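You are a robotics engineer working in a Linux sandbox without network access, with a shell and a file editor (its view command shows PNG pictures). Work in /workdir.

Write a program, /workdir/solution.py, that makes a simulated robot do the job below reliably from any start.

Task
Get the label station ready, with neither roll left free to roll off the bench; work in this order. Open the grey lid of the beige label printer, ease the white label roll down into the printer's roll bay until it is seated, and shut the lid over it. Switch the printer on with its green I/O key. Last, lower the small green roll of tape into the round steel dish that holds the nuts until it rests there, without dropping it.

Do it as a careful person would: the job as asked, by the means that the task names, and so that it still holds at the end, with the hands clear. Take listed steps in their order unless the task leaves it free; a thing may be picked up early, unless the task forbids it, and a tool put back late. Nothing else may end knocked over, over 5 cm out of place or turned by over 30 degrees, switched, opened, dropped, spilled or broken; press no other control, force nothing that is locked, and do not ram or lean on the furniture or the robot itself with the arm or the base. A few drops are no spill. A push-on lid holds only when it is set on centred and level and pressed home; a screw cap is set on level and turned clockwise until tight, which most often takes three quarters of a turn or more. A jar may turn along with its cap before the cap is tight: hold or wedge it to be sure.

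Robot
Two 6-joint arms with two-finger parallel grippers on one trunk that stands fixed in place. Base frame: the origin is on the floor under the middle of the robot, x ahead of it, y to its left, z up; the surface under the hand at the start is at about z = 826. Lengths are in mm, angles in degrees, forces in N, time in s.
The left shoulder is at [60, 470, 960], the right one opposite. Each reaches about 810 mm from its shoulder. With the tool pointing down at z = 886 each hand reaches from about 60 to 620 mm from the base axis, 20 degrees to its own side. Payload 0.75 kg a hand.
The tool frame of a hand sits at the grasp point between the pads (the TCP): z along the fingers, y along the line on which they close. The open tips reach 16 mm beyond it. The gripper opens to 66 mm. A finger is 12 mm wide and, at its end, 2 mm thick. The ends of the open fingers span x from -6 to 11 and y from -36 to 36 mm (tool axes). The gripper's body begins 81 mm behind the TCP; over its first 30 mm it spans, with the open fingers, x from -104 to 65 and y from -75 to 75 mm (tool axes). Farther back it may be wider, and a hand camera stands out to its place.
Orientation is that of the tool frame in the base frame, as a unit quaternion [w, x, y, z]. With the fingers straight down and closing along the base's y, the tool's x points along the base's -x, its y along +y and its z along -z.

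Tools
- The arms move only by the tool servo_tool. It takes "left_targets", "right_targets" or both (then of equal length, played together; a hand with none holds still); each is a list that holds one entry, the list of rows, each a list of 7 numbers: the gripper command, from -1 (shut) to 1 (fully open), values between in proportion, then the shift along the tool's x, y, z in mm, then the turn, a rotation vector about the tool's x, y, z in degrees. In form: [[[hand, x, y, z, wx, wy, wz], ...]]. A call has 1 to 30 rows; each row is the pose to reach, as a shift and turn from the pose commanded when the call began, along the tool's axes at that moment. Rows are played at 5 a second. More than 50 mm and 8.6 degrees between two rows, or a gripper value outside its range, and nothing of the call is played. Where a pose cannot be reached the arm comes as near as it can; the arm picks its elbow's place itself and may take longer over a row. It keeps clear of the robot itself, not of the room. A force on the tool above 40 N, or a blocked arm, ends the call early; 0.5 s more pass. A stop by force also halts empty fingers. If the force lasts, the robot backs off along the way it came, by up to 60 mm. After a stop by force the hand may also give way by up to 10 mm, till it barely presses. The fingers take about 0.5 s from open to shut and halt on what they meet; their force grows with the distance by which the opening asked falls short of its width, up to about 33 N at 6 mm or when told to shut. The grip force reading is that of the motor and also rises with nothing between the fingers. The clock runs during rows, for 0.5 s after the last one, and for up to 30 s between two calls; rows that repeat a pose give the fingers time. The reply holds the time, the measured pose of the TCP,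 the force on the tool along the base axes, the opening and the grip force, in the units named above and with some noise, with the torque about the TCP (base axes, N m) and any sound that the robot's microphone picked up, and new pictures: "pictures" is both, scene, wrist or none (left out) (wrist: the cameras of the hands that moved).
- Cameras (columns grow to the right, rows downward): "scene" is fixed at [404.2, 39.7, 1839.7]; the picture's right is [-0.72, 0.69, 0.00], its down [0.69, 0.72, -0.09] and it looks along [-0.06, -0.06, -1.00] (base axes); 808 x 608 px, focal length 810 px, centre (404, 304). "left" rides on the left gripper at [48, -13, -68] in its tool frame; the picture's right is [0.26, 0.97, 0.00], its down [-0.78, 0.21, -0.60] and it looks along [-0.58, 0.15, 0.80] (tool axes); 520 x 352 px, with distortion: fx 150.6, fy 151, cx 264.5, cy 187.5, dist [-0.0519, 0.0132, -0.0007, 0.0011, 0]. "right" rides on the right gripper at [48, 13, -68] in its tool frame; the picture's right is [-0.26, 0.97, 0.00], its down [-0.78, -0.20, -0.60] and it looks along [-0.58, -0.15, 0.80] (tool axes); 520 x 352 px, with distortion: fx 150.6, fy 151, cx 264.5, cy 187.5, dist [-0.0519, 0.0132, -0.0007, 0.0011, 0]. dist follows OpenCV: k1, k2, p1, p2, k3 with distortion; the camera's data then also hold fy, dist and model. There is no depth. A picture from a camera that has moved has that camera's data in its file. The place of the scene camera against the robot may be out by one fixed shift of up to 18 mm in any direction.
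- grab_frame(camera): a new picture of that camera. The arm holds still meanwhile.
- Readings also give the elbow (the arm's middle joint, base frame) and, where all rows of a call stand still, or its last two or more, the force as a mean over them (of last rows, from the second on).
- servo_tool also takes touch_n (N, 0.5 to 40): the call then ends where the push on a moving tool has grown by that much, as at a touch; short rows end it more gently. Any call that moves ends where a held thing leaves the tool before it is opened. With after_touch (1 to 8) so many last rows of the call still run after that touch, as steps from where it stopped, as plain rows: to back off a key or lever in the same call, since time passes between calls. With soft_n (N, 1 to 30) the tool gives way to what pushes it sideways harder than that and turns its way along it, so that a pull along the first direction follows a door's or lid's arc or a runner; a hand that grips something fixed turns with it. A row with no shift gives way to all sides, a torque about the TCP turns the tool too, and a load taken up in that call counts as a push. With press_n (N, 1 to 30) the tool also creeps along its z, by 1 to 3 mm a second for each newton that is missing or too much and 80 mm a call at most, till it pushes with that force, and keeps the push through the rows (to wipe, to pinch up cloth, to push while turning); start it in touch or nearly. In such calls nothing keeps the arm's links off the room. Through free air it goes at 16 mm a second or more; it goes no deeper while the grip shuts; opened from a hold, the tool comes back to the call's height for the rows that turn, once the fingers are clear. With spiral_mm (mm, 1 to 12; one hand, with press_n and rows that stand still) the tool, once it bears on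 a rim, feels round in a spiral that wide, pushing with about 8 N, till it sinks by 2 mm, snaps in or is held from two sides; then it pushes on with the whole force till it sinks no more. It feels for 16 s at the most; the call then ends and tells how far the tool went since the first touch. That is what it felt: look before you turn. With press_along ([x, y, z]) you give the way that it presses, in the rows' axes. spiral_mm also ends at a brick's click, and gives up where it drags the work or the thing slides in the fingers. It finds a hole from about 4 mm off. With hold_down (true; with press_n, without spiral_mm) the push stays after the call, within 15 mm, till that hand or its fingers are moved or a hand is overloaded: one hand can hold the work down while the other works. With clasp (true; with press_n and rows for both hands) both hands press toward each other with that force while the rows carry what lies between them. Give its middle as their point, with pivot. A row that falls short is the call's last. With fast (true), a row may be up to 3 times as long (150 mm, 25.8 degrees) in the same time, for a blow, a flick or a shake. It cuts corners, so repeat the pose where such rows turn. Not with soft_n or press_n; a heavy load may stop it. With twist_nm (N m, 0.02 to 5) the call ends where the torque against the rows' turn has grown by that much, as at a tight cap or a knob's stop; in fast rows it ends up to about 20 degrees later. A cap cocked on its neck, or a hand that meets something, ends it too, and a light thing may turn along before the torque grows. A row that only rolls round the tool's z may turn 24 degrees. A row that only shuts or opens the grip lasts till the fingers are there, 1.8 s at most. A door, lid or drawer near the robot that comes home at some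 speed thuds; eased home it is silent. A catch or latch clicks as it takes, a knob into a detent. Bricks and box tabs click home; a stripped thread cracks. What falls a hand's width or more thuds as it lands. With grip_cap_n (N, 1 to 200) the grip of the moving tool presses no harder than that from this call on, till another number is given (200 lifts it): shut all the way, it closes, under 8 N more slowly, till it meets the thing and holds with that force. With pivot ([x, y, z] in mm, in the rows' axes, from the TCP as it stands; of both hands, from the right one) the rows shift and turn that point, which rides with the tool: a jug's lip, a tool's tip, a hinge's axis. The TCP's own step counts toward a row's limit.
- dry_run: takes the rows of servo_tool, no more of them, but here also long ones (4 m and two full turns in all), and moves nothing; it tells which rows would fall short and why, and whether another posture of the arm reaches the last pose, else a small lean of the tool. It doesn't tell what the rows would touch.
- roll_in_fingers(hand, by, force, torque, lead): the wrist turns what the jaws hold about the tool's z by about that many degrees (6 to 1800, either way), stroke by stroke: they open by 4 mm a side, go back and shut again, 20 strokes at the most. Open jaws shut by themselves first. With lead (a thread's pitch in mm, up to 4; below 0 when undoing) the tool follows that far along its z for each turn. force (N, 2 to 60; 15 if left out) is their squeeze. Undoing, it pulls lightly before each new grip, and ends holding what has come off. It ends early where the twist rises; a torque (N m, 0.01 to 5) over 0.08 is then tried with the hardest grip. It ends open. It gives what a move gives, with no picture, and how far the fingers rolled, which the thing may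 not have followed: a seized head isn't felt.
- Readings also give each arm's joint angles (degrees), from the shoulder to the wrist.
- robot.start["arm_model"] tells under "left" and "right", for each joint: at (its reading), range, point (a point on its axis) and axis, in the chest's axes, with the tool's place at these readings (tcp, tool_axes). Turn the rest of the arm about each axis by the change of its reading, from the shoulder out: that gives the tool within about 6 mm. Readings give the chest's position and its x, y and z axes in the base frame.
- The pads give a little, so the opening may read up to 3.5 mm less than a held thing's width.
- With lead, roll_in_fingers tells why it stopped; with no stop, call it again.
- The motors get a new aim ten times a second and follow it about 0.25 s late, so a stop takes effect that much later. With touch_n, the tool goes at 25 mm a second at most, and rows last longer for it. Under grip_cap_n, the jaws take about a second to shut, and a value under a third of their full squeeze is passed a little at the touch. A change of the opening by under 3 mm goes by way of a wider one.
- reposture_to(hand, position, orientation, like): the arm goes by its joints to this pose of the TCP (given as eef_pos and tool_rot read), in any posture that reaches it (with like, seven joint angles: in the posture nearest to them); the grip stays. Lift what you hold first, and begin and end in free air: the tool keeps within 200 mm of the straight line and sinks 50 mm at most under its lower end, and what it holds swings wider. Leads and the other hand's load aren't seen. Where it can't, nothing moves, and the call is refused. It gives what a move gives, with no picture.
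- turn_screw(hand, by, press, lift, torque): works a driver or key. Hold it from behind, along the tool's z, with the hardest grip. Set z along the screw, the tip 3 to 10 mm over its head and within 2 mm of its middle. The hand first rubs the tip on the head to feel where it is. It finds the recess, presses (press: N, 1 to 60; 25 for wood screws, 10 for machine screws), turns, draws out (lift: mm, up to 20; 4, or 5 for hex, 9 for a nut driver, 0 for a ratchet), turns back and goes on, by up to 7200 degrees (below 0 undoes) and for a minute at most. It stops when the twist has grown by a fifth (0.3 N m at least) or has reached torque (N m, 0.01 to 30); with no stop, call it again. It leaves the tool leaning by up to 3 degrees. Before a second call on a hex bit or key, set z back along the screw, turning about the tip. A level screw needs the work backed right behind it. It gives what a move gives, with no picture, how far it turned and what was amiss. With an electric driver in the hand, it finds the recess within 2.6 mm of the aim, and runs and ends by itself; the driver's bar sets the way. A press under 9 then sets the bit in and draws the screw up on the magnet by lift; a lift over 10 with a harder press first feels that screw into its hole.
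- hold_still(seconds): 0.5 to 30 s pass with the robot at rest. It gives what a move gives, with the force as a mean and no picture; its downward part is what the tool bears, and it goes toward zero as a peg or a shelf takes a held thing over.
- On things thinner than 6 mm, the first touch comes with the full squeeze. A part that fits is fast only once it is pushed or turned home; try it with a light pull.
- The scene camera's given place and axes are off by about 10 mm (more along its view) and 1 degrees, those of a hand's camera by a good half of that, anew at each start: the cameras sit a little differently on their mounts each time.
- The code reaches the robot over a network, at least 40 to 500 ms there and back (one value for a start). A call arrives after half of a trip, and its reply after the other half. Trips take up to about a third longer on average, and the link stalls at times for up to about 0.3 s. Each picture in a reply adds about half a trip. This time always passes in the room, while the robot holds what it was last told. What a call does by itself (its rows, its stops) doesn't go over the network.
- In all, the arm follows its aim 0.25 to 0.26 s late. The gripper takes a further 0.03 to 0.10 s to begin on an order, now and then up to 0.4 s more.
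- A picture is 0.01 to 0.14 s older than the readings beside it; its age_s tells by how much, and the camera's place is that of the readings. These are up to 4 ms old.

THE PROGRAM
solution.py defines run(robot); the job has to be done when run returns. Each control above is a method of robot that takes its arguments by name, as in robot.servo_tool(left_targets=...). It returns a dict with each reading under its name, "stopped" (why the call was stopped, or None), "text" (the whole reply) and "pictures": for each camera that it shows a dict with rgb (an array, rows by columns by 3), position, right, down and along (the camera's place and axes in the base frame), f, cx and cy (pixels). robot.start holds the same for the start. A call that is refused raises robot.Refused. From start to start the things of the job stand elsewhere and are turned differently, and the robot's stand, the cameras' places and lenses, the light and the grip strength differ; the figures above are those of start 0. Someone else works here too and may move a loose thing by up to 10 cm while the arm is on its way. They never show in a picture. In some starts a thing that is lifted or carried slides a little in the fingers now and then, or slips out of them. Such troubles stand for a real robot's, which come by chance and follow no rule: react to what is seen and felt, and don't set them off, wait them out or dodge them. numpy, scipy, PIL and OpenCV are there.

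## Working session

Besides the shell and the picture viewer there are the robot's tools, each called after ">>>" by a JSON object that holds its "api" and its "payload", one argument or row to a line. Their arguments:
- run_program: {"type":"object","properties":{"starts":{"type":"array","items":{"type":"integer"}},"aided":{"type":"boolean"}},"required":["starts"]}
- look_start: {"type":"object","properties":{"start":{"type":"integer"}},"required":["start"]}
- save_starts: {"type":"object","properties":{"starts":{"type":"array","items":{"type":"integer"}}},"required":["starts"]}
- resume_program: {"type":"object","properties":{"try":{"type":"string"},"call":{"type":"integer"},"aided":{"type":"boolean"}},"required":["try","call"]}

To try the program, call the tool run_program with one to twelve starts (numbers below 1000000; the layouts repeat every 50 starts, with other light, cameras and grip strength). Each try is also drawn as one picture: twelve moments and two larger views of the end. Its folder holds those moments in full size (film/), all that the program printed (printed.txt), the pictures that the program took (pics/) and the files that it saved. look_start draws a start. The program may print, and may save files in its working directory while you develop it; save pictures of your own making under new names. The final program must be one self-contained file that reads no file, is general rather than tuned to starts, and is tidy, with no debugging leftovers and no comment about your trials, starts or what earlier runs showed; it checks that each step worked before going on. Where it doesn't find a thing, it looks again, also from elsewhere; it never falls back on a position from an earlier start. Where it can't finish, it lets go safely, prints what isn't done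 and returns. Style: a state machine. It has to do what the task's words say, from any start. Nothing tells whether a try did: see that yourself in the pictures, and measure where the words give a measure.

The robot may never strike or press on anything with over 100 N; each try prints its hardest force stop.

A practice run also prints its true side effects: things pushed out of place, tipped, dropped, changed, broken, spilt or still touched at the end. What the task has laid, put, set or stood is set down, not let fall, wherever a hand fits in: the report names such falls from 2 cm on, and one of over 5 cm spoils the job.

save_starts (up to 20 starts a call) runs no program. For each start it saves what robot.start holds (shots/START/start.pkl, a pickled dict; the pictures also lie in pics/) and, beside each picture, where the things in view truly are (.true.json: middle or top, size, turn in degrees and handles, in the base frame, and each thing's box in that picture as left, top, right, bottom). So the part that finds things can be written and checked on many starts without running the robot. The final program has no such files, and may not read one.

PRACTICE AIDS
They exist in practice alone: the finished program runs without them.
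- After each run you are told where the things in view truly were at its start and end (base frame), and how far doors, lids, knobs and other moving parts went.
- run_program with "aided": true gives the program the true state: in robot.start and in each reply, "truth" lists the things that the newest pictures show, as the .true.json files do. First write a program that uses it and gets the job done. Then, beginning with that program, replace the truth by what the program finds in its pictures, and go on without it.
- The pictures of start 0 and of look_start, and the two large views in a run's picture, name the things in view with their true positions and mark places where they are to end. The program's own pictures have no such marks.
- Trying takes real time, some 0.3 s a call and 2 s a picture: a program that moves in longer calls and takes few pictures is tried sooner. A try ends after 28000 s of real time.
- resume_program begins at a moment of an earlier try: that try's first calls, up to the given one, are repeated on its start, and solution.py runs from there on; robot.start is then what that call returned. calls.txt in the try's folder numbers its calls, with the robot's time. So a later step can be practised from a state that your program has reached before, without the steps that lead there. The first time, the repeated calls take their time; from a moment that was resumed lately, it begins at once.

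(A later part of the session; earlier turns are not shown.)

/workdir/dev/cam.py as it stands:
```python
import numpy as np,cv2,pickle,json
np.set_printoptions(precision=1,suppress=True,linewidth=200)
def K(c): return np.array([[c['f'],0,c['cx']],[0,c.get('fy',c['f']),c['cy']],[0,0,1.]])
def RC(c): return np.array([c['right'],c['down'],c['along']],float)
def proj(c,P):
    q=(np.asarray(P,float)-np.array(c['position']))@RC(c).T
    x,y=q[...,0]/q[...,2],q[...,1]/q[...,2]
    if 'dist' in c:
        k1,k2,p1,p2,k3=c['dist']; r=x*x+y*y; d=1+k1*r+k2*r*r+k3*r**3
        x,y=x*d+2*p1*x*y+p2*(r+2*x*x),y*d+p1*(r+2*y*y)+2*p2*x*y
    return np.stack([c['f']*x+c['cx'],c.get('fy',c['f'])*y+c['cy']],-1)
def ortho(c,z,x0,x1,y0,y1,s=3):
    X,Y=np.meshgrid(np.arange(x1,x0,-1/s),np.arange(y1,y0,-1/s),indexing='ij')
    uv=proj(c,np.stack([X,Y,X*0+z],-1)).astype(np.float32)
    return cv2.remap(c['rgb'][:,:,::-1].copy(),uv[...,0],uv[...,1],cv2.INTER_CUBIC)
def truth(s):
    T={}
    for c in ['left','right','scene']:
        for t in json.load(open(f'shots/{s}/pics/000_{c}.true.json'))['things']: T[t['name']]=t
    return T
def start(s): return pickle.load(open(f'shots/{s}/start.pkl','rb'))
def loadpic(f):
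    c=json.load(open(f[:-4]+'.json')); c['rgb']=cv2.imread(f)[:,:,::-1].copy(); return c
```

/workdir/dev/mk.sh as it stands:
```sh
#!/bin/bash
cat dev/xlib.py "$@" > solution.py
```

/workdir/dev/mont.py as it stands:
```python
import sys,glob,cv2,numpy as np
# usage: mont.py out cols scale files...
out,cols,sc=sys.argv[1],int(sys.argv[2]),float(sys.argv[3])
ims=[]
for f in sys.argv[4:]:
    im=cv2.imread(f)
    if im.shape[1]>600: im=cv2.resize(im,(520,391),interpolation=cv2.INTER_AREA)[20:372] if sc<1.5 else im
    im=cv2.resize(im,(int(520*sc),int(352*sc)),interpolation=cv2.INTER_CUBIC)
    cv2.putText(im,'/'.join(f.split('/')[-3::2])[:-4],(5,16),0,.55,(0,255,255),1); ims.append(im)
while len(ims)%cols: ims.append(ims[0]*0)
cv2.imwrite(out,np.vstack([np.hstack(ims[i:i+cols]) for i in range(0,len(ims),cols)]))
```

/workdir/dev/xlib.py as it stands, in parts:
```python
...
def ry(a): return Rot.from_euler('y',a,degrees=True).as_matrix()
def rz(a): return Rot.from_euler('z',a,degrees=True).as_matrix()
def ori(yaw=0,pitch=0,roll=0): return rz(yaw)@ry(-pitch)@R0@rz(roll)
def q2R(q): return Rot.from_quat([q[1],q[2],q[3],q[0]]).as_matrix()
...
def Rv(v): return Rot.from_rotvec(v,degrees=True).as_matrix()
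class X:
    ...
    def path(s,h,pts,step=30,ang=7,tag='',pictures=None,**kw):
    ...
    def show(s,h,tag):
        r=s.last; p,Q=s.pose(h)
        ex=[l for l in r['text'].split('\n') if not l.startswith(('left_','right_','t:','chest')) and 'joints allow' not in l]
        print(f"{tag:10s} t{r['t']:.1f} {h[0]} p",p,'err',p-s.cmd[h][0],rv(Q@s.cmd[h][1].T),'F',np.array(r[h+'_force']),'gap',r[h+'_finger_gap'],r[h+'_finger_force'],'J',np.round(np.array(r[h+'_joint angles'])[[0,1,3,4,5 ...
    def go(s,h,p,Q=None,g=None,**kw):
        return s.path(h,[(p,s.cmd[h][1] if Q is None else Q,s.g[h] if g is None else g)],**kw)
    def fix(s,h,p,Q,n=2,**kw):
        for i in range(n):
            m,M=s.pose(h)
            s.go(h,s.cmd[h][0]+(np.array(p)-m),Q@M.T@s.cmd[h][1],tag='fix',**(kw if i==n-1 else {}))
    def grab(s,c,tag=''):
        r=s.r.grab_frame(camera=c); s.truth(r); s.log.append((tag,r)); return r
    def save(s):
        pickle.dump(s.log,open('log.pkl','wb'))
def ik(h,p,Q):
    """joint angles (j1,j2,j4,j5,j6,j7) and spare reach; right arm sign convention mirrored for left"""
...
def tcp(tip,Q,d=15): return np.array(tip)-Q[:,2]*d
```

View /workdir/dev/c.jpg

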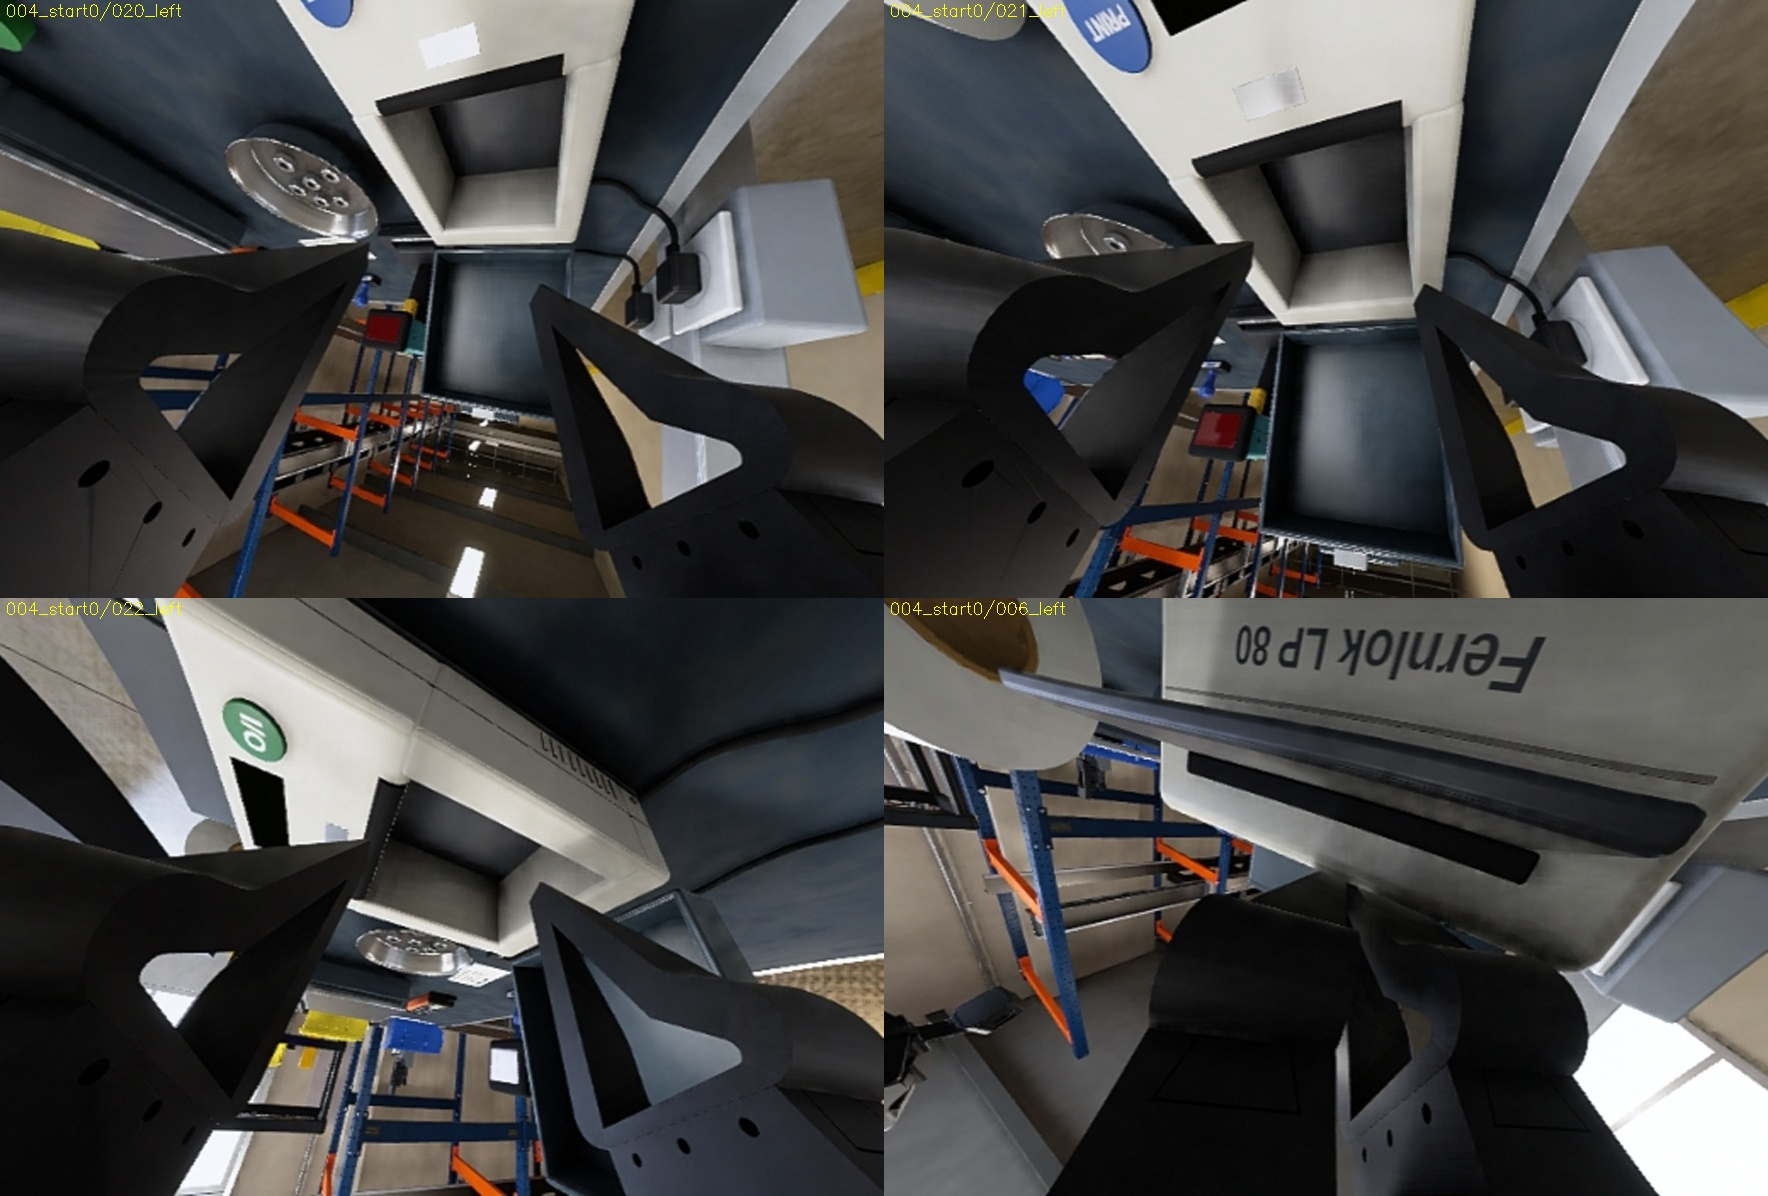

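View /workdir/dev/c2.jpg

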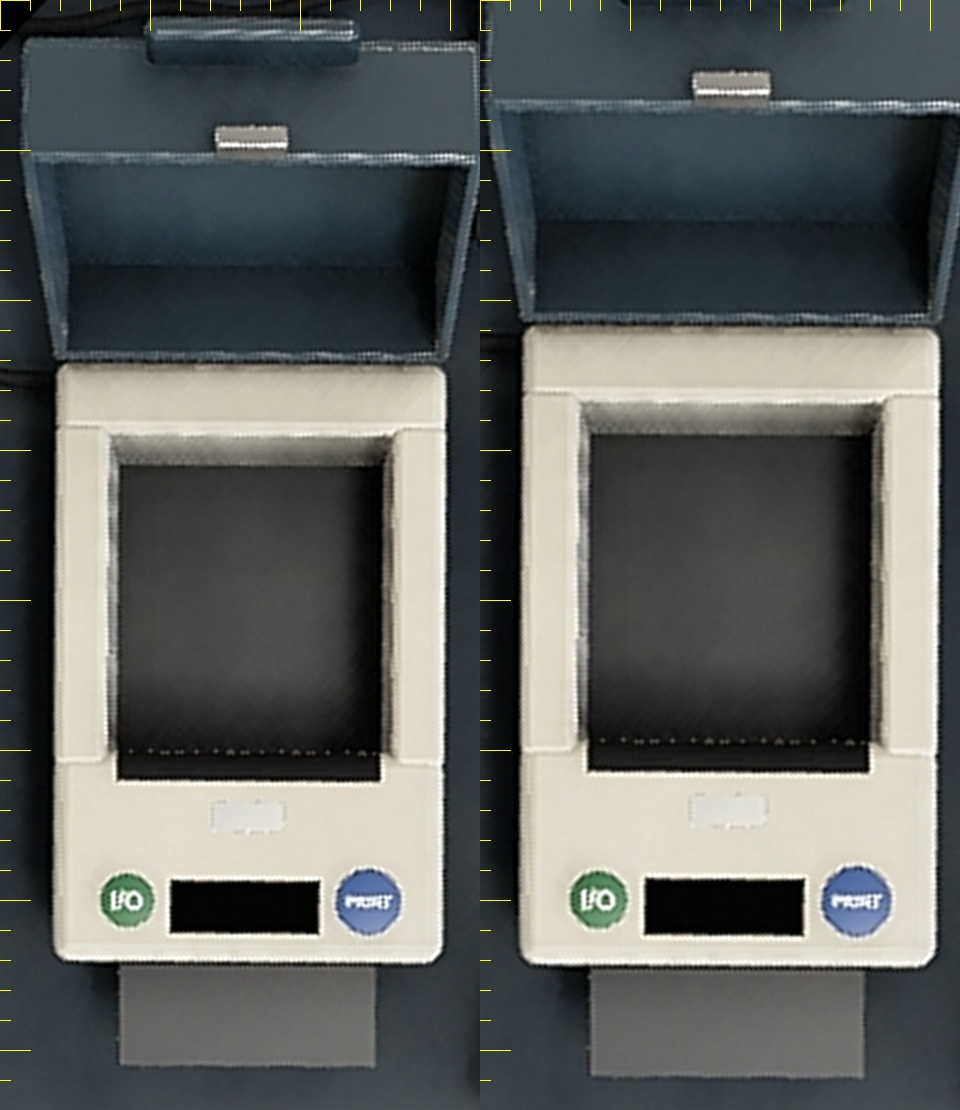

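```bash
cd /workdir && cat > dev/e4.py <<'E'
def run(robot):
    x=X(robot); R='right'
    x.go('left',[280,330,1150],ori(),tag='park')
    for cap,depth,pitch in ((200,50,0),(14,36,0),(7,32,0),(200,36,25)):
        x.grab('scene'); t=x.T['label roll']; c=np.array(t['centre']); yaw=(t['yaw']+90)%180-90; print(cap,depth,t)
        Q=ori(yaw,pitch)
        p=tcp(c+[0,0,40],Q)
        x.go(R,p+[0,0,30],Q,g=1,tag='above',grip_cap_n=200)
        x.go(R,p,Q,tag='above'); x.fix(R,p,Q,1)
        x.go(R,x.cmd[R][0]+[0,0,-depth],step=4,tag='down')
        x.path(R,[(*x.cmd[R],-1)]*5,tag='shut',grip_cap_n=cap)
        x.go(R,x.cmd[R][0]+[0,0,depth-28],step=3,tag='lift')
        for i in range(8):
            r=x.go(R,x.cmd[R][0]+[0,0,3],step=3,tag='lift')
            if r['right_finger_gap']<50: break
        x.grab('right'); print(x.T['label roll'])
        if r['right_finger_gap']>50: x.go(R,x.cmd[R][0]+[0,0,-24],step=3,tag='setdown')
        x.go(R,x.cmd[R][0]+[0,0,60],g=1,tag='away')
    x.save()
E
dev/mk.sh dev/e4.py
```

```text
(no output)
```

>>> {"api": "run_program", "payload": {
  "starts": [11],
  "aided": true
}}

```text
start 11: the program ran to its end; ended at 62 s after 55 calls; force stops 0; side effects: none; picture: runs/005_start11/film.png
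truly, at the start (base frame, mm): printer lid middle [507.0, 95.0, 928.0], turned to -0.0 degrees (shut 0.0, open 105.0); label roll middle [391.0, -76.0, 864.0], turned 13.0 degrees; printer power key middle [405.0, 135.0, 901.0], slid to -0.0 (shut 0.0, open 2.0); insulating tape middle [362.0, -229.0, 835.0], turned 107.0 degrees; parts dish top [540.0, -110.0, 840.0], turned -90.0 degrees; print key middle [405.0, 55.0, 901.0], slid to -0.0 (shut 0.0, open 2.0); label printer middle [467.0, 95.0, 864.0], turned -90.0 degrees; nut middle [510.0, -122.0, 844.0], turned 25.0 degrees; nut middle [532.0, -80.0, 844.0], turned -21.0 degrees; nut middle [538.0, -113.0, 844.0], turned 2.0 degrees; nut middle [544.0, -141.0, 844.0], turned -90.0 degrees; steel parts dish middle [540.0, -110.0, 847.0], turned -90.0 degrees; nut middle [566.0, -126.0, 844.0], turned -67.0 degrees; nut middle [570.0, -99.0, 844.0], turned -44.0 degrees
truly, at the end (base frame, mm): printer lid middle [507.0, 95.0, 928.0], turned to -0.0 degrees (shut 0.0, open 105.0); label roll middle [408.0, -103.0, 864.0], turned 24.0 degrees; printer power key middle [405.0, 135.0, 901.0], slid to -0.0 (shut 0.0, open 2.0); insulating tape middle [362.0, -229.0, 835.0], turned 107.0 degrees; parts dish top [540.0, -110.0, 840.0], turned -90.0 degrees; nut middle [510.0, -122.0, 844.0], turned 25.0 degrees; print key middle [405.0, 55.0, 901.0], slid to -0.0 (shut 0.0, open 2.0); nut middle [532.0, -80.0, 844.0], turned -21.0 degrees; nut middle [538.0, -113.0, 844.0], turned 2.0 degrees; steel parts dish middle [540.0, -110.0, 847.0], turned -90.0 degrees; nut middle [544.0, -141.0, 844.0], turned -90.0 degrees; nut middle [566.0, -126.0, 844.0], turned -67.0 degrees; nut middle [570.0, -99.0, 844.0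], turned -44.0 degrees; label printer middle [467.0, 95.0, 864.0], turned -90.0 degrees; left bench drawer middle [456.0, -39.0, 679.0], slid to 0.0 (shut 0.0, open 360.0); scanner trigger middle [684.0, -40.0, 941.0], slid to -0.0 (shut 0.0, open 4.0)
truly, parts that move: printer lid turns from 0 (shut) to 105 (open) degrees: -0 at the start, -0 to -0 on the way, -0 at the end; printer power key slides from 0 (shut) to 2 (open) mm: -0 at the start, -0 to -0 on the way, -0 at the end; print key slides from 0 (shut) to 2 (open) mm: -0 at the start, -0 to -0 on the way, -0 at the end; left bench drawer slides from 0 (shut) to 360 (open) mm: 0 at the start, 0 to 0 on the way, 0 at the end; scanner trigger slides from 0 (shut) to 4 (open) mm: -0 at the start, -0 to -0 on the way, -0 at the end
.6 907.8] err [-0.4 -0.1 -2. ] [ 0.1  0.2 -0.3] F [2.4 2.4 2. ] gap 51.4 5.2 J [48. 34. 69.  0. 77. 28.] 
lift       t46.6 r p [401.  -91.5 908.1] err [-0.5  0.  -4.7] [ 0.2  0.3 -0.2] F [2.4 2.2 1. ] gap 50.9 4.9 J [48. 34. 69.  0. 77. 28.] 
lift       t48.2 r p [400.7 -91.8 911.8] err [0. 0. 0.] [0. 0. 0.] F [6.1 8.  6.4] gap 41.1 7.0 J [48. 34. 68.  0. 78. 28.] stopped in row 1 (right hand): the held thing left the tool; the commanded pose is now the measured one
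{'name': 'label roll', 'centre': [400.0, -93.0, 864.0], 'size': [80.0, 76.0, 76.0], 'yaw': 24.0, 'tilt': 44, 'foot_top_z': [810.0, 918.0]}
away       t49.3 r p [400.1 -92.5 955.6] err [ -0.6  -0.7 -16.2] [-1.1  1.1  0. ] F [ 1.7  1.2 -7.8] gap 65.8 0.0 J [48. 34. 60.  0. 88. 28.] 
200 36 {'name': 'label roll', 'centre': [399.0, -90.0, 864.0], 'size': [80.0, 76.0, 76.0], 'yaw': 24.0, 'tilt': 40, 'foot_top_z': [811.0, 918.0]}
above      t50.8 r p [393.8 -93.1 938.9] err [ 0.6 -0.5 -8.7] [-1.1  1.2 -0.3] F [10.8 14.6 -1.2] gap 65.8 0.2 J [ 53.  19.  92. -15.  50.  37.] 
above      t51.5 r p [394.1 -92.6 926.4] err [ 0.9 -0.   8.8] [ 0.4 -0.2 -0.2] F [2.9 2.6 5. ] gap 65.8 0.1 J [ 53.  18.  95. -17.  46.  39.] 
fix        t52.3 r p [393.8 -92.9 919.6] err [ 1.5 -0.3 10.8] [ 0.8 -0.7 -0.1] F [2.3 2.1 5.8] gap 65.8 0.0 J [ 53.  19.  96. -18.  44.  40.] 
down       t54.7 r p [397.5 -87.4 901.5] err [ 5.2  5.2 28.7] [ 2.5 -2.5  0.3] F [-2.  -1.8 22.1] gap 66.0 0.5 J [ 53.  20.  98. -20.  38.  42.] 
shut       t56.4 r p [397.7 -87.2 901.4] err [ 5.4  5.4 28.6] [ 2.5 -2.5  0.2] F [-4.7 -2.3 22.3] gap 65.3 32.1 J [ 53.  20.  98. -20.  38.  42.] 
lift       t57.6 r p [397.6 -87.4 901.6] err [ 5.3  5.2 20.8] [ 2.5 -2.4  0.2] F [-1.2 -2.5 10.3] gap 65.3 32.2 J [ 53.  20.  98. -20.  38.  42.] 
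lift       t58.4 r p [397.6 -87.5 902.7] err [ 5.3  5.1 18.9] [ 2.4 -2.1 -0. ] F [-2.2 -2.3  8.8] gap 64.6 28.9 J [ 53.  20.  97. -20.  39.  42.] 
lift       t59.3 r p [397.3 -87.9 903.1] err [ 5.   4.7 16.3] [ 2.2 -1.9 -0.1] F [-1.1 -2.8  7.8] gap 64.1 27.4 J [ 53.  20.  97. -20.  39.  42.] 
lift       t60.7 r p [396.6 -84.5 921.2] err [ 4.3  8.1 31.4] [ 3.1 -2.9  0.6] F [-3.4  0.2 25.2] gap 12.2 17.6 J [ 54.  19.  96. -19.  40.  41.] 
{'name': 'label roll', 'centre': [404.0, -86.0, 864.0], 'size': [80.0, 76.0, 76.0], 'yaw': 26.0, 'tilt': 35, 'foot_top_z': [811.0, 917.0]}
away       t61.8 r p [390.9 -95.8 933.9] err [ -1.4  -3.2 -15.9] [-1.5  0.8 -0. ] F [ 0.6  0.4 -8.2] gap 66.0 0.0 J [ 53.  18.  93. -16.  50.  37.]
```

```bash
cd /workdir && cat $(ls -d runs/* | tail -1)/printed.txt | sed 's/ J \[.*\]//' | cut -c1-190 | grep -v -E '^(above|away|park)'
```

```text
200 50 {'name': 'label roll', 'centre': [391.0, -76.0, 864.0], 'size': [80.0, 76.0, 76.0], 'yaw': 13.0, 'tilt': 0, 'foot_top_z': [826.0, 902.0]}
fix        t6.4 r p [390.3 -75.2 918.6] err [-0.6  2.1  8. ] [ 0.9 -0.5  0.1] F [1.3 2.1 6.4] gap 66.2 0.1 
down       t9.6 r p [396.5 -70.9 898.8] err [ 5.6  6.4 38.2] [ 2.8 -2.1 -0.2] F [ 3.5  2.6 32.9] gap 66.3 0.3 
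shut       t11.2 r p [396.7 -70.8 898.7] err [ 5.8  6.5 38.1] [ 2.8 -2.2 -0.2] F [ 0.7  0.1 32.6] gap 66.1 33.0 
lift       t13.9 r p [397.5 -76.1 905.1] err [ 6.6  1.2 22.5] [ 1.8 -1.9 -0.6] F [ -8.5 -12.3  13. ] gap 56.2 32.8 
lift       t14.6 r p [397.5 -76.2 905.1] err [ 6.6  1.1 19.5] [ 1.8 -1.8 -0.5] F [-4.  -7.6 13.1] gap 56.1 32.6 
lift       t15.9 r p [396.1 -72.6 917.7] err [ 5.2  4.7 29.1] [ 2.9 -2.1 -0.5] F [-2.  -4.2 18.7] gap 16.1 10.4 
{'name': 'label roll', 'centre': [397.0, -77.0, 864.0], 'size': [80.0, 76.0, 76.0], 'yaw': 17.0, 'tilt': 15, 'foot_top_z': [817.0, 911.0]}
14 36 {'name': 'label roll', 'centre': [399.0, -87.0, 864.0], 'size': [80.0, 76.0, 76.0], 'yaw': 16.0, 'tilt': 34, 'foot_top_z': [811.0, 917.0]}
fix        t19.6 r p [398.6 -87.  913.1] err [-1.1  0.2 -9.7] [-1.   1.   0.2] F [10.4 11.8 -0.6] gap 65.7 0.1 
down       t21.9 r p [400.6 -84.8 899.1] err [ 0.9  2.4 12.3] [ 0.7 -0.4 -0.2] F [ 7.6  9.  16. ] gap 65.8 1.2 
shut       t23.5 r p [401.  -84.6 899. ] err [ 1.3  2.6 12.2] [ 0.9 -0.6 -0.4] F [ 7.5  7.9 15.7] gap 65.4 12.2 
lift       t24.7 r p [400.9 -84.7 899.2] err [1.2 2.5 4.4] [ 0.9 -0.6 -0.4] F [-2.8 -2.2  3.5] gap 65.7 12.0 
lift       t26.1 r p [400.6 -86.8 901.7] err [0.9 0.4 3.9] [ 0.4 -0.1 -0.5] F [-5.9 -7.7  3.9] gap 62.3 7.9 
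lift       t26.9 r p [400.9 -86.5 902.4] err [1.2 0.7 1.6] [ 0.5 -0.2 -0.5] F [-0.1 -0.6  5.8] gap 60.9 12.0 
lift       t28.1 r p [401.  -86.9 907.1] err [1.3 0.3 3.3] [ 0.5 -0.2 -0.5] F [6.2 5.7 8. ] gap 53.1 11.4 
lift       t28.9 r p [400.9 -86.7 907.2] err [1.2 0.5 0.4] [ 0.5 -0.2 -0.4] F [3.3 4.3 4.8] gap 52.9 11.4 
lift       t30.2 r p [400.2 -87.4 910.9] err [ 0.5 -0.2  1.1] [ 0.2  0.1 -0.1] F [-7.4 -6.5  1.4] gap 44.6 5.0 
{'name': 'label roll', 'centre': [399.0, -89.0, 864.0], 'size': [80.0, 76.0, 76.0], 'yaw': 20.0, 'tilt': 39, 'foot_top_z': [811.0, 917.0]}
7 32 {'name': 'label roll', 'centre': [400.0, -90.0, 864.0], 'size': [80.0, 76.0, 76.0], 'yaw': 20.0, 'tilt': 41, 'foot_top_z': [810.0, 918.0]}
fix        t33.7 r p [399.5 -89.2 917.1] err [-2.   2.3 -2.7] [0.1 0.4 0.2] F [6.4 6.3 2.4] gap 65.9 0.1 
down       t35.9 r p [401.6 -88.8 899.4] err [ 0.1  2.7 11.6] [ 1.1 -0.5 -0. ] F [ 2.8  5.4 12.3] gap 65.9 0.0 
shut       t37.7 r p [401.7 -88.9 899.2] err [ 0.2  2.6 11.4] [ 1.1 -0.5 -0. ] F [-0.6  2.1 10.9] gap 65.9 9.4 
lift       t38.6 r p [401.6 -89.  899.3] err [0.1 2.5 7.5] [ 1.1 -0.5 -0. ] F [-5.9 -6.1  4.1] gap 65.9 9.2 
lift       t39.4 r p [401.2 -90.  899.9] err [-0.3  1.5  5.1] [ 0.8 -0.3 -0.2] F [-7.2 -7.9  2.2] gap 64.9 6.6 
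lift       t40.7 r p [401.3 -90.  902.9] err [-0.2  1.5  5.1] [ 0.7  0.  -0.3] F [-9.3 -8.9  2.6] gap 60.8 5.1 
lift       t42.0 r p [401.1 -90.  905.1] err [-0.4  1.5  4.3] [ 0.5 -0.1 -0.3] F [4.4 6.1 7.4] gap 57.3 7.6 
lift       t42.8 r p [401.1 -89.9 905.2] err [-0.4  1.6  1.4] [ 0.6 -0.1 -0.3] F [-5.3 -3.5  1.7] gap 57.6 6.1 
lift       t43.7 r p [401.5 -90.9 906.3] err [ 0.   0.6 -0.5] [ 0.4  0.2 -0.4] F [-4.7 -6.2  4.4] gap 55.6 7.3 
lift       t45.3 r p [401.1 -91.6 907.8] err [-0.4 -0.1 -2. ] [ 0.1  0.2 -0.3] F [2.4 2.4 2. ] gap 51.4 5.2 
lift       t46.6 r p [401.  -91.5 908.1] err [-0.5  0.  -4.7] [ 0.2  0.3 -0.2] F [2.4 2.2 1. ] gap 50.9 4.9 
lift       t48.2 r p [400.7 -91.8 911.8] err [0. 0. 0.] [0. 0. 0.] F [6.1 8.  6.4] gap 41.1 7.0 stopped in row 1 (right hand): the held thing left the tool; the commanded pose is now the mea
{'name': 'label roll', 'centre': [400.0, -93.0, 864.0], 'size': [80.0, 76.0, 76.0], 'yaw': 24.0, 'tilt': 44, 'foot_top_z': [810.0, 918.0]}
200 36 {'name': 'label roll', 'centre': [399.0, -90.0, 864.0], 'size': [80.0, 76.0, 76.0], 'yaw': 24.0, 'tilt': 40, 'foot_top_z': [811.0, 918.0]}
fix        t52.3 r p [393.8 -92.9 919.6] err [ 1.5 -0.3 10.8] [ 0.8 -0.7 -0.1] F [2.3 2.1 5.8] gap 65.8 0.0 
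down       t54.7 r p [397.5 -87.4 901.5] err [ 5.2  5.2 28.7] [ 2.5 -2.5  0.3] F [-2.  -1.8 22.1] gap 66.0 0.5 
shut       t56.4 r p [397.7 -87.2 901.4] err [ 5.4  5.4 28.6] [ 2.5 -2.5  0.2] F [-4.7 -2.3 22.3] gap 65.3 32.1 
lift       t57.6 r p [397.6 -87.4 901.6] err [ 5.3  5.2 20.8] [ 2.5 -2.4  0.2] F [-1.2 -2.5 10.3] gap 65.3 32.2 
lift       t58.4 r p [397.6 -87.5 902.7] err [ 5.3  5.1 18.9] [ 2.4 -2.1 -0. ] F [-2.2 -2.3  8.8] gap 64.6 28.9 
lift       t59.3 r p [397.3 -87.9 903.1] err [ 5.   4.7 16.3] [ 2.2 -1.9 -0.1] F [-1.1 -2.8  7.8] gap 64.1 27.4 
lift       t60.7 r p [396.6 -84.5 921.2] err [ 4.3  8.1 31.4] [ 3.1 -2.9  0.6] F [-3.4  0.2 25.2] gap 12.2 17.6 
{'name': 'label roll', 'centre': [404.0, -86.0, 864.0], 'size': [80.0, 76.0, 76.0], 'yaw': 26.0, 'tilt': 35, 'foot_top_z': [811.0, 917.0]}
```

```bash
cd /workdir
cat > dev/reach.py <<'E'
import sys; sys.path.insert(0,'dev')
from xlib import *
def best(h,p,Q):
    q,sp=ik(h,p,Q); out=[]
    for qq in (q, q*[1,1,1,1,-1,1]+[0,0,0,-180*np.sign(q[3]),0,-180*np.sign(q[5])]):
        m=min(175-abs(qq[3]),175-abs(qq[5]),126-qq[4],qq[4]+105,qq[1]+104,70-qq[1],178-qq[2])
        out.append((m,qq))
    m,qq=max(out,key=lambda t:t[0]); return m,qq,sp
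for c in ([335,-20],[235,-20],[235,-235],[405,-235],[405,20],[305,20]):
    print('roll',c)
    for az in range(-60,181,20):
        Q=ori(az,50,90); d=np.array([np.cos(np.radians(az)),np.sin(np.radians(az)),0])
        tip=np.array([*c,864])-28*d; up=Q[:,1]*np.sign(Q[2,1]); p=tcp(tip+33*up,Q)
        m,q,sp=best('right',p,Q)
        print('  ',az,np.round(q),'spare',round(sp),'W',np.round(p-200*Q[:,2]))
E
python3 dev/reach.py | awk 'NR<=42'
cat > dev/e5.py <<'E'
def run(robot):
    x=X(robot); R='right'; L='left'
    x.go(L,[280,330,1150],ori(),tag='park')
    for roll,g in ((0,1),(0,-0.23),(90,-0.23),(-90,-0.23)):
        x.go(R,[420,40,1200],ori(60,90,roll),g=g,tag='show',pictures='scene')
    x.save()
E
dev/mk.sh dev/e5.py
```

```text
roll [335, -20]
   -60 [  72.   73.   11.  -44.  126. -155.] spare -25 W [ 249.  129. 1027.]
   -40 [  76.   56.   43.  -45.  103. -156.] spare 24 W [ 204.   90. 1027.]
   -20 [ 77.  42.  71. 130. -81.  22.] spare 80 W [ 174.   39. 1027.]
   0 [ 77.  31.  91. 121. -61.  19.] spare 139 W [ 164.  -20. 1027.]
   20 [ 74.  23. 105. 110. -41.  15.] spare 193 W [ 174.  -79. 1027.]
   40 [ 67.  17. 115.  93. -20.  15.] spare 231 W [ 204. -130. 1027.]
   60 [ 58.  15. 118. -26.  -4. 115.] spare 243 W [ 249. -169. 1027.]
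   80 [ 49.  18. 114.  84.  23. -14.] spare 227 W [ 305. -189. 1027.]
   100 [ 43.  24. 103.  68.  44. -16.] spare 186 W [ 365. -189. 1027.]
   120 [ 40.  33.  88.  57.  64. -19.] spare 131 W [ 421. -169. 1027.]
   140 [ 40.  44.  68.  49.  84. -23.] spare 72 W [ 466. -130. 1027.]
   160 [ 42.  59.  38.  45. 106. -24.] spare 16 W [ 496.  -79. 1027.]
   180 [ 45.  73.  11.  43. 127. -28.] spare -31 W [ 506.  -20. 1027.]
roll [235, -20]
   -60 [  82.   72.   11.  -40.  132. -146.] spare -3 W [ 149.  129. 1027.]
   -40 [  86.   51.   53.  -40.  106. -145.] spare 40 W [ 104.   90. 1027.]
   -20 [  88.   39.   76.  -47.   87. -149.] spare 93 W [  74.   39. 1027.]
   0 [ 90.  29.  94. 125. -69.  26.] spare 151 W [  64.  -20. 1027.]
   20 [ 88.  21. 109. 113. -51.  23.] spare 208 W [  74.  -79. 1027.]
   40 [ 83.  14. 121.  97. -32.  22.] spare 257 W [ 104. -130. 1027.]
   60 [ 73.  10. 127.  60. -12.  39.] spare 284 W [ 149. -169. 1027.]
   80 [ 63.  10. 127. 111.  14. -33.] spare 282 W [ 205. -189. 1027.]
   100 [ 54.  14. 120.  80.  34. -22.] spare 251 W [ 265. -189. 1027.]
   120 [ 49.  22. 108.  65.  53. -24.] spare 202 W [ 321. -169. 1027.]
   140 [ 48.  31.  92.  54.  71. -27.] spare 143 W [ 366. -130. 1027.]
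   160 [ 49.  41.  73.  46.  89. -31.] spare 86 W [ 396.  -79. 1027.]
   180 [ 52.  53.  50.  40. 108. -36.] spare 34 W [ 406.  -20. 1027.]
roll [235, -235]
   -60 [  77.   21.  109.  -32.   91. -122.] spare 207 W [ 149.  -86. 1027.]
   -40 [  83.   14.  120.  -41.   81. -128.] spare 252 W [ 104. -125. 1027.]
   -20 [  87.    7.  132.  -51.   71. -132.] spare 304 W [  74. -176. 1027.]
   0 [  89.   -2.  144.  -63.   59. -136.] spare 361 W [  64. -235. 1027.]
   20 [  85.  -12.  155.  -79.   45. -141.] spare 417 W [  74. -294. 1027.]
   40 [  71.  -22.  163. -106.   24. -142.] spare 457 W [ 104. -345. 1027.]
   60 [ 44. -24. 164. 127.  15. -48.] spare 464 W [ 149. -384. 1027.]
   80 [ 25. -16. 158.  86.  39. -37.] spare 433 W [ 205. -404. 1027.]
   100 [ 18.  -5. 148.  68.  55. -42.] spare 380 W [ 265. -404. 1027.]
   120 [ 18.   4. 136.  55.  67. -46.] spare 323 W [ 321. -384. 1027.]
   140 [ 22.  12. 124.  44.  78. -51.] spare 268 W [ 366. -345. 1027.]
   160 [ 28.  19. 112.  35.  88. -56.] spare 221 W [ 396. -294. 1027.]
   180 [ 34.  25. 103.  26.  97. -63.] spare 182 W [ 406. -235. 1027.]
```

>>> {"api": "run_program", "payload": {
  "starts": [3],
  "aided": true
}}

```text
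start 3: the program ran to its end; ended at 17 s after 5 calls; force stops 0; side effects: none; picture: runs/006_start3/film.png
truly, at the start (base frame, mm): printer lid middle [457.0, 95.0, 928.0], turned to -0.0 degrees (shut 0.0, open 105.0); label roll middle [295.0, -93.0, 864.0], turned -61.0 degrees; printer power key middle [355.0, 135.0, 901.0], slid to -0.0 (shut 0.0, open 2.0); insulating tape middle [441.0, -248.0, 835.0], turned -43.0 degrees; parts dish top [490.0, -110.0, 840.0], turned -90.0 degrees; print key middle [355.0, 55.0, 901.0], slid to -0.0 (shut 0.0, open 2.0); label printer middle [417.0, 95.0, 864.0], turned -90.0 degrees; nut middle [460.0, -122.0, 844.0], turned 25.0 degrees; nut middle [482.0, -80.0, 844.0], turned -21.0 degrees; nut middle [488.0, -113.0, 844.0], turned 2.0 degrees; nut middle [494.0, -141.0, 844.0], turned -90.0 degrees; steel parts dish middle [490.0, -110.0, 847.0], turned -90.0 degrees; nut middle [516.0, -126.0, 844.0], turned -67.0 degrees; nut middle [520.0, -99.0, 844.0], turned -44.0 degrees; label printer plug middle [585.0, 263.0, 906.0], turned 0.0 degrees
truly, at the end (base frame, mm): printer lid middle [457.0, 95.0, 928.0], turned to -0.0 degrees (shut 0.0, open 105.0); label roll middle [295.0, -93.0, 864.0], turned -61.0 degrees; printer power key middle [355.0, 135.0, 901.0], slid to -0.0 (shut 0.0, open 2.0); insulating tape middle [441.0, -248.0, 835.0], turned -43.0 degrees; parts dish top [490.0, -110.0, 840.0], turned -90.0 degrees; print key middle [355.0, 55.0, 901.0], slid to -0.0 (shut 0.0, open 2.0); label printer middle [417.0, 95.0, 864.0], turned -90.0 degrees; barcode scanner middle [638.0, -40.0, 922.0], turned -90.0 degrees; nut middle [482.0, -80.0, 844.0], turned -21.0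 degrees; nut middle [460.0, -122.0, 844.0], turned 25.0 degrees; nut middle [488.0, -113.0, 844.0], turned 2.0 degrees; label printer plug middle [585.0, 263.0, 906.0], turned 0.0 degrees; nut middle [520.0, -99.0, 844.0], turned -44.0 degrees; steel parts dish middle [490.0, -110.0, 847.0], turned -90.0 degrees; nut middle [516.0, -126.0, 844.0], turned -67.0 degrees; nut middle [494.0, -141.0, 844.0], turned -90.0 degrees
truly, parts that move: printer lid turns from 0 (shut) to 105 (open) degrees: -0 at the start, -0 to -0 on the way, -0 at the end; printer power key slides from 0 (shut) to 2 (open) mm: -0 at the start, -0 to -0 on the way, -0 at the end; print key slides from 0 (shut) to 2 (open) mm: -0 at the start, -0 to -0 on the way, -0 at the end
park       t2.2 l p [ 280.7  329.1 1148.7] err [ 0.7 -0.9 -1.3] [-0.2  0.3 -0.3] F [ 8.3 -6.1  9.9] gap 66.0 0.0 J [ 32. -16.  90.   0. 106.  32.] 
show       t6.0 r p [ 403.6   24.5 1203.2] err [-16.4 -15.5   3.2] [-4.3  6.7 -4. ] F [-3.2 -3.2  2.4] gap 66.3 0.1 J [ 55.   9.  85.  21.   4. -18.] right hand out of reach, approached as far as the arm can: row 15 (row 15: the arm can't take that pose from this posture; short by 6.0 mm and 3.0 degrees)
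show       t7.2 r p [ 404.    24.6 1203.6] err [-16.  -15.4   3.6] [-3.9  6.7 -4. ] F [ 0.8 -0.9  2.8] gap 25.8 0.0 J [ 55.   9.  85.  27.   4. -23.] 
show       t10.7 r p [ 405.6   24.1 1202. ] err [-14.4 -15.9   2. ] [-3.4  6.9 -4. ] F [3.6 0.1 3. ] gap 25.8 0.1 J [54.  9. 85. 40.  3. 53.] 
show       t16.6 r p [ 406.6   23.6 1199.5] err [-13.4 -16.4  -0.5] [-3.8  7.4 -4.5] F [-5.1 -4.1 -1.4] gap 25.8 0.2 J [  54.    9.   85.   22.    3. -108.]
```

```bash
cd /workdir && python3 - <<'E'
import sys,glob; sys.path.insert(0,'dev')
from cam import *
from xlib import q2R
log=pickle.load(open('runs/006_start3/log.pkl','rb')); out=[]
for tag,r in log:
    if tag!='show' or not r['pictures']: continue
    c=r['pictures']['scene']; p=np.array(r['right_eef_pos']); Q=q2R(r['right_tool_rot'])
    lat=Q[:,0] if abs(Q[2,0])<.5 else Q[:,1]; s=2
    A,B=np.meshgrid(np.arange(-120,120,1/s),np.arange(50,-260,-1/s))
    uv=proj(c,p+A[...,None]*lat+B[...,None]*Q[:,2]).astype(np.float32)
    o=cv2.remap(c['rgb'][:,:,::-1].copy(),uv[...,0],uv[...,1],cv2.INTER_CUBIC); o=(255*(o/255.)**.55).astype(np.uint8)
    for t in range(0,310,10): cv2.line(o,(0,t*s),(8 if t%50 else 24,t*s),(0,255,255)); 
    for t in range(0,240,10): cv2.line(o,(t*s,0),(t*s,8 if (t-120)%50 else 24),(0,255,255)); 
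    out.append(o)
cv2.imwrite('dev/c.jpg',np.hstack(out))
E
```

```text
(no output)
```

View /workdir/dev/c.jpg

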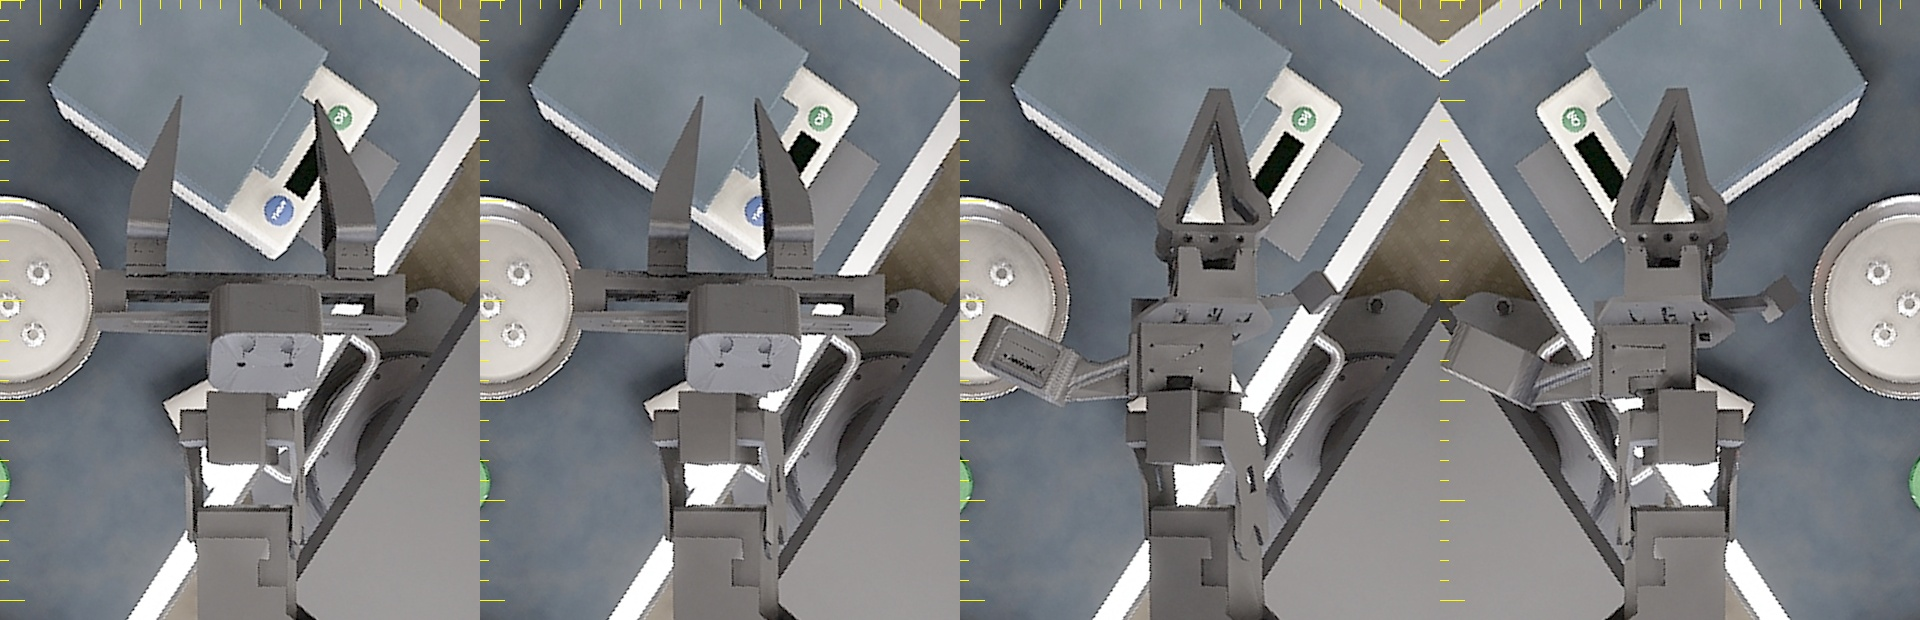

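```bash
cd /workdir && cat >> dev/xlib.py <<'E'
def fk(h,q):
    s=1 if h=='right' else -1
    A=rz(s*q[0]); U=A@ry(q[1]+11.3); F=A@ry(q[1]+q[2]); Q=F@rz(s*q[3])@ry(q[4])@rz(s*q[5])
    return np.array([60,-470*s,960.])+305.9*U[:,2]+300*F[:,2]+199.7*Q[:,2],Q
def ikn(h,p,Q,like):
    q,sp=ik(h,p,Q); w=lambda a:(a+180)%360-180
    q2=np.array([*q[:3],w(q[3]+180),-q[4],w(q[5]+180)])
    return min((q,q2),key=lambda v:np.abs(v-like)[3:].sum())
def joints(r,h): return np.array(r[h+'_joint angles'])[[0,1,3,4,5,6]]
def like7(q): return [float(v) for v in (q[0],q[1],0,*q[2:])]
def quat(Q): q=Rot.from_matrix(Q).as_quat(); return [float(v) for v in (q[3],*q[:3])]
def repost(x,h,p,Q,q,tag='repost'):
    r=x.r.reposture_to(hand=h,position=[float(v) for v in p],orientation=quat(Q),like=like7(q))
    x.last=r; x.cmd[h]=[np.array(p,float),Q]; x.log.append((tag,r)); x.show(h,tag); return r
E
cat > dev/e6.py <<'E'
def run(robot):
    x=X(robot); R='right'; L='left'; rng=np.random.default_rng(1); data=[]
    x.go(L,[280,330,1150],ori(),tag='park')
    for h,p0,Q0,lk in ((R,[450,30,1020],ori(90,77,-90),[40,40,80,-80,-50,-15]),(R,[330,-150,980],ori(10,50,-90),[70,20,100,-60,50,20]),(R,[400,-260,950],ori(30,0,0),[40,20,90,0,70,0]),(L,[380,130,1020],ori(-45,10,0),[45,20,90,0,70,0])):
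        p0=np.array(p0,float); repost(x,h,p0,Q0,lk); print(x.last['text'][-300:])
        data.append((h,*x.cmd[h],x.last,'rep'))
        import io,contextlib
        with contextlib.redirect_stdout(io.StringIO()):
          for i in range(30):
            sc=[3,10,30][i%3]
            p=np.clip(x.cmd[h][0]+rng.uniform(-1,1,3)*sc,p0-30,p0+30)
            Q=Rv(rng.uniform(-3,3,3))@Q0 if i%3==2 else x.cmd[h][1]
            x.go(h,p,Q,step=[30,6][i%2]); data.append((h,*x.cmd[h],x.last,'mv'))
            if i%10==9:
                x.last=robot.hold_still(seconds=2); data.append((h,*x.cmd[h],x.last,'hold'))
    pickle.dump(data,open('data.pkl','wb'))
E
dev/mk.sh dev/e6.py
```

```text
(no output)
```

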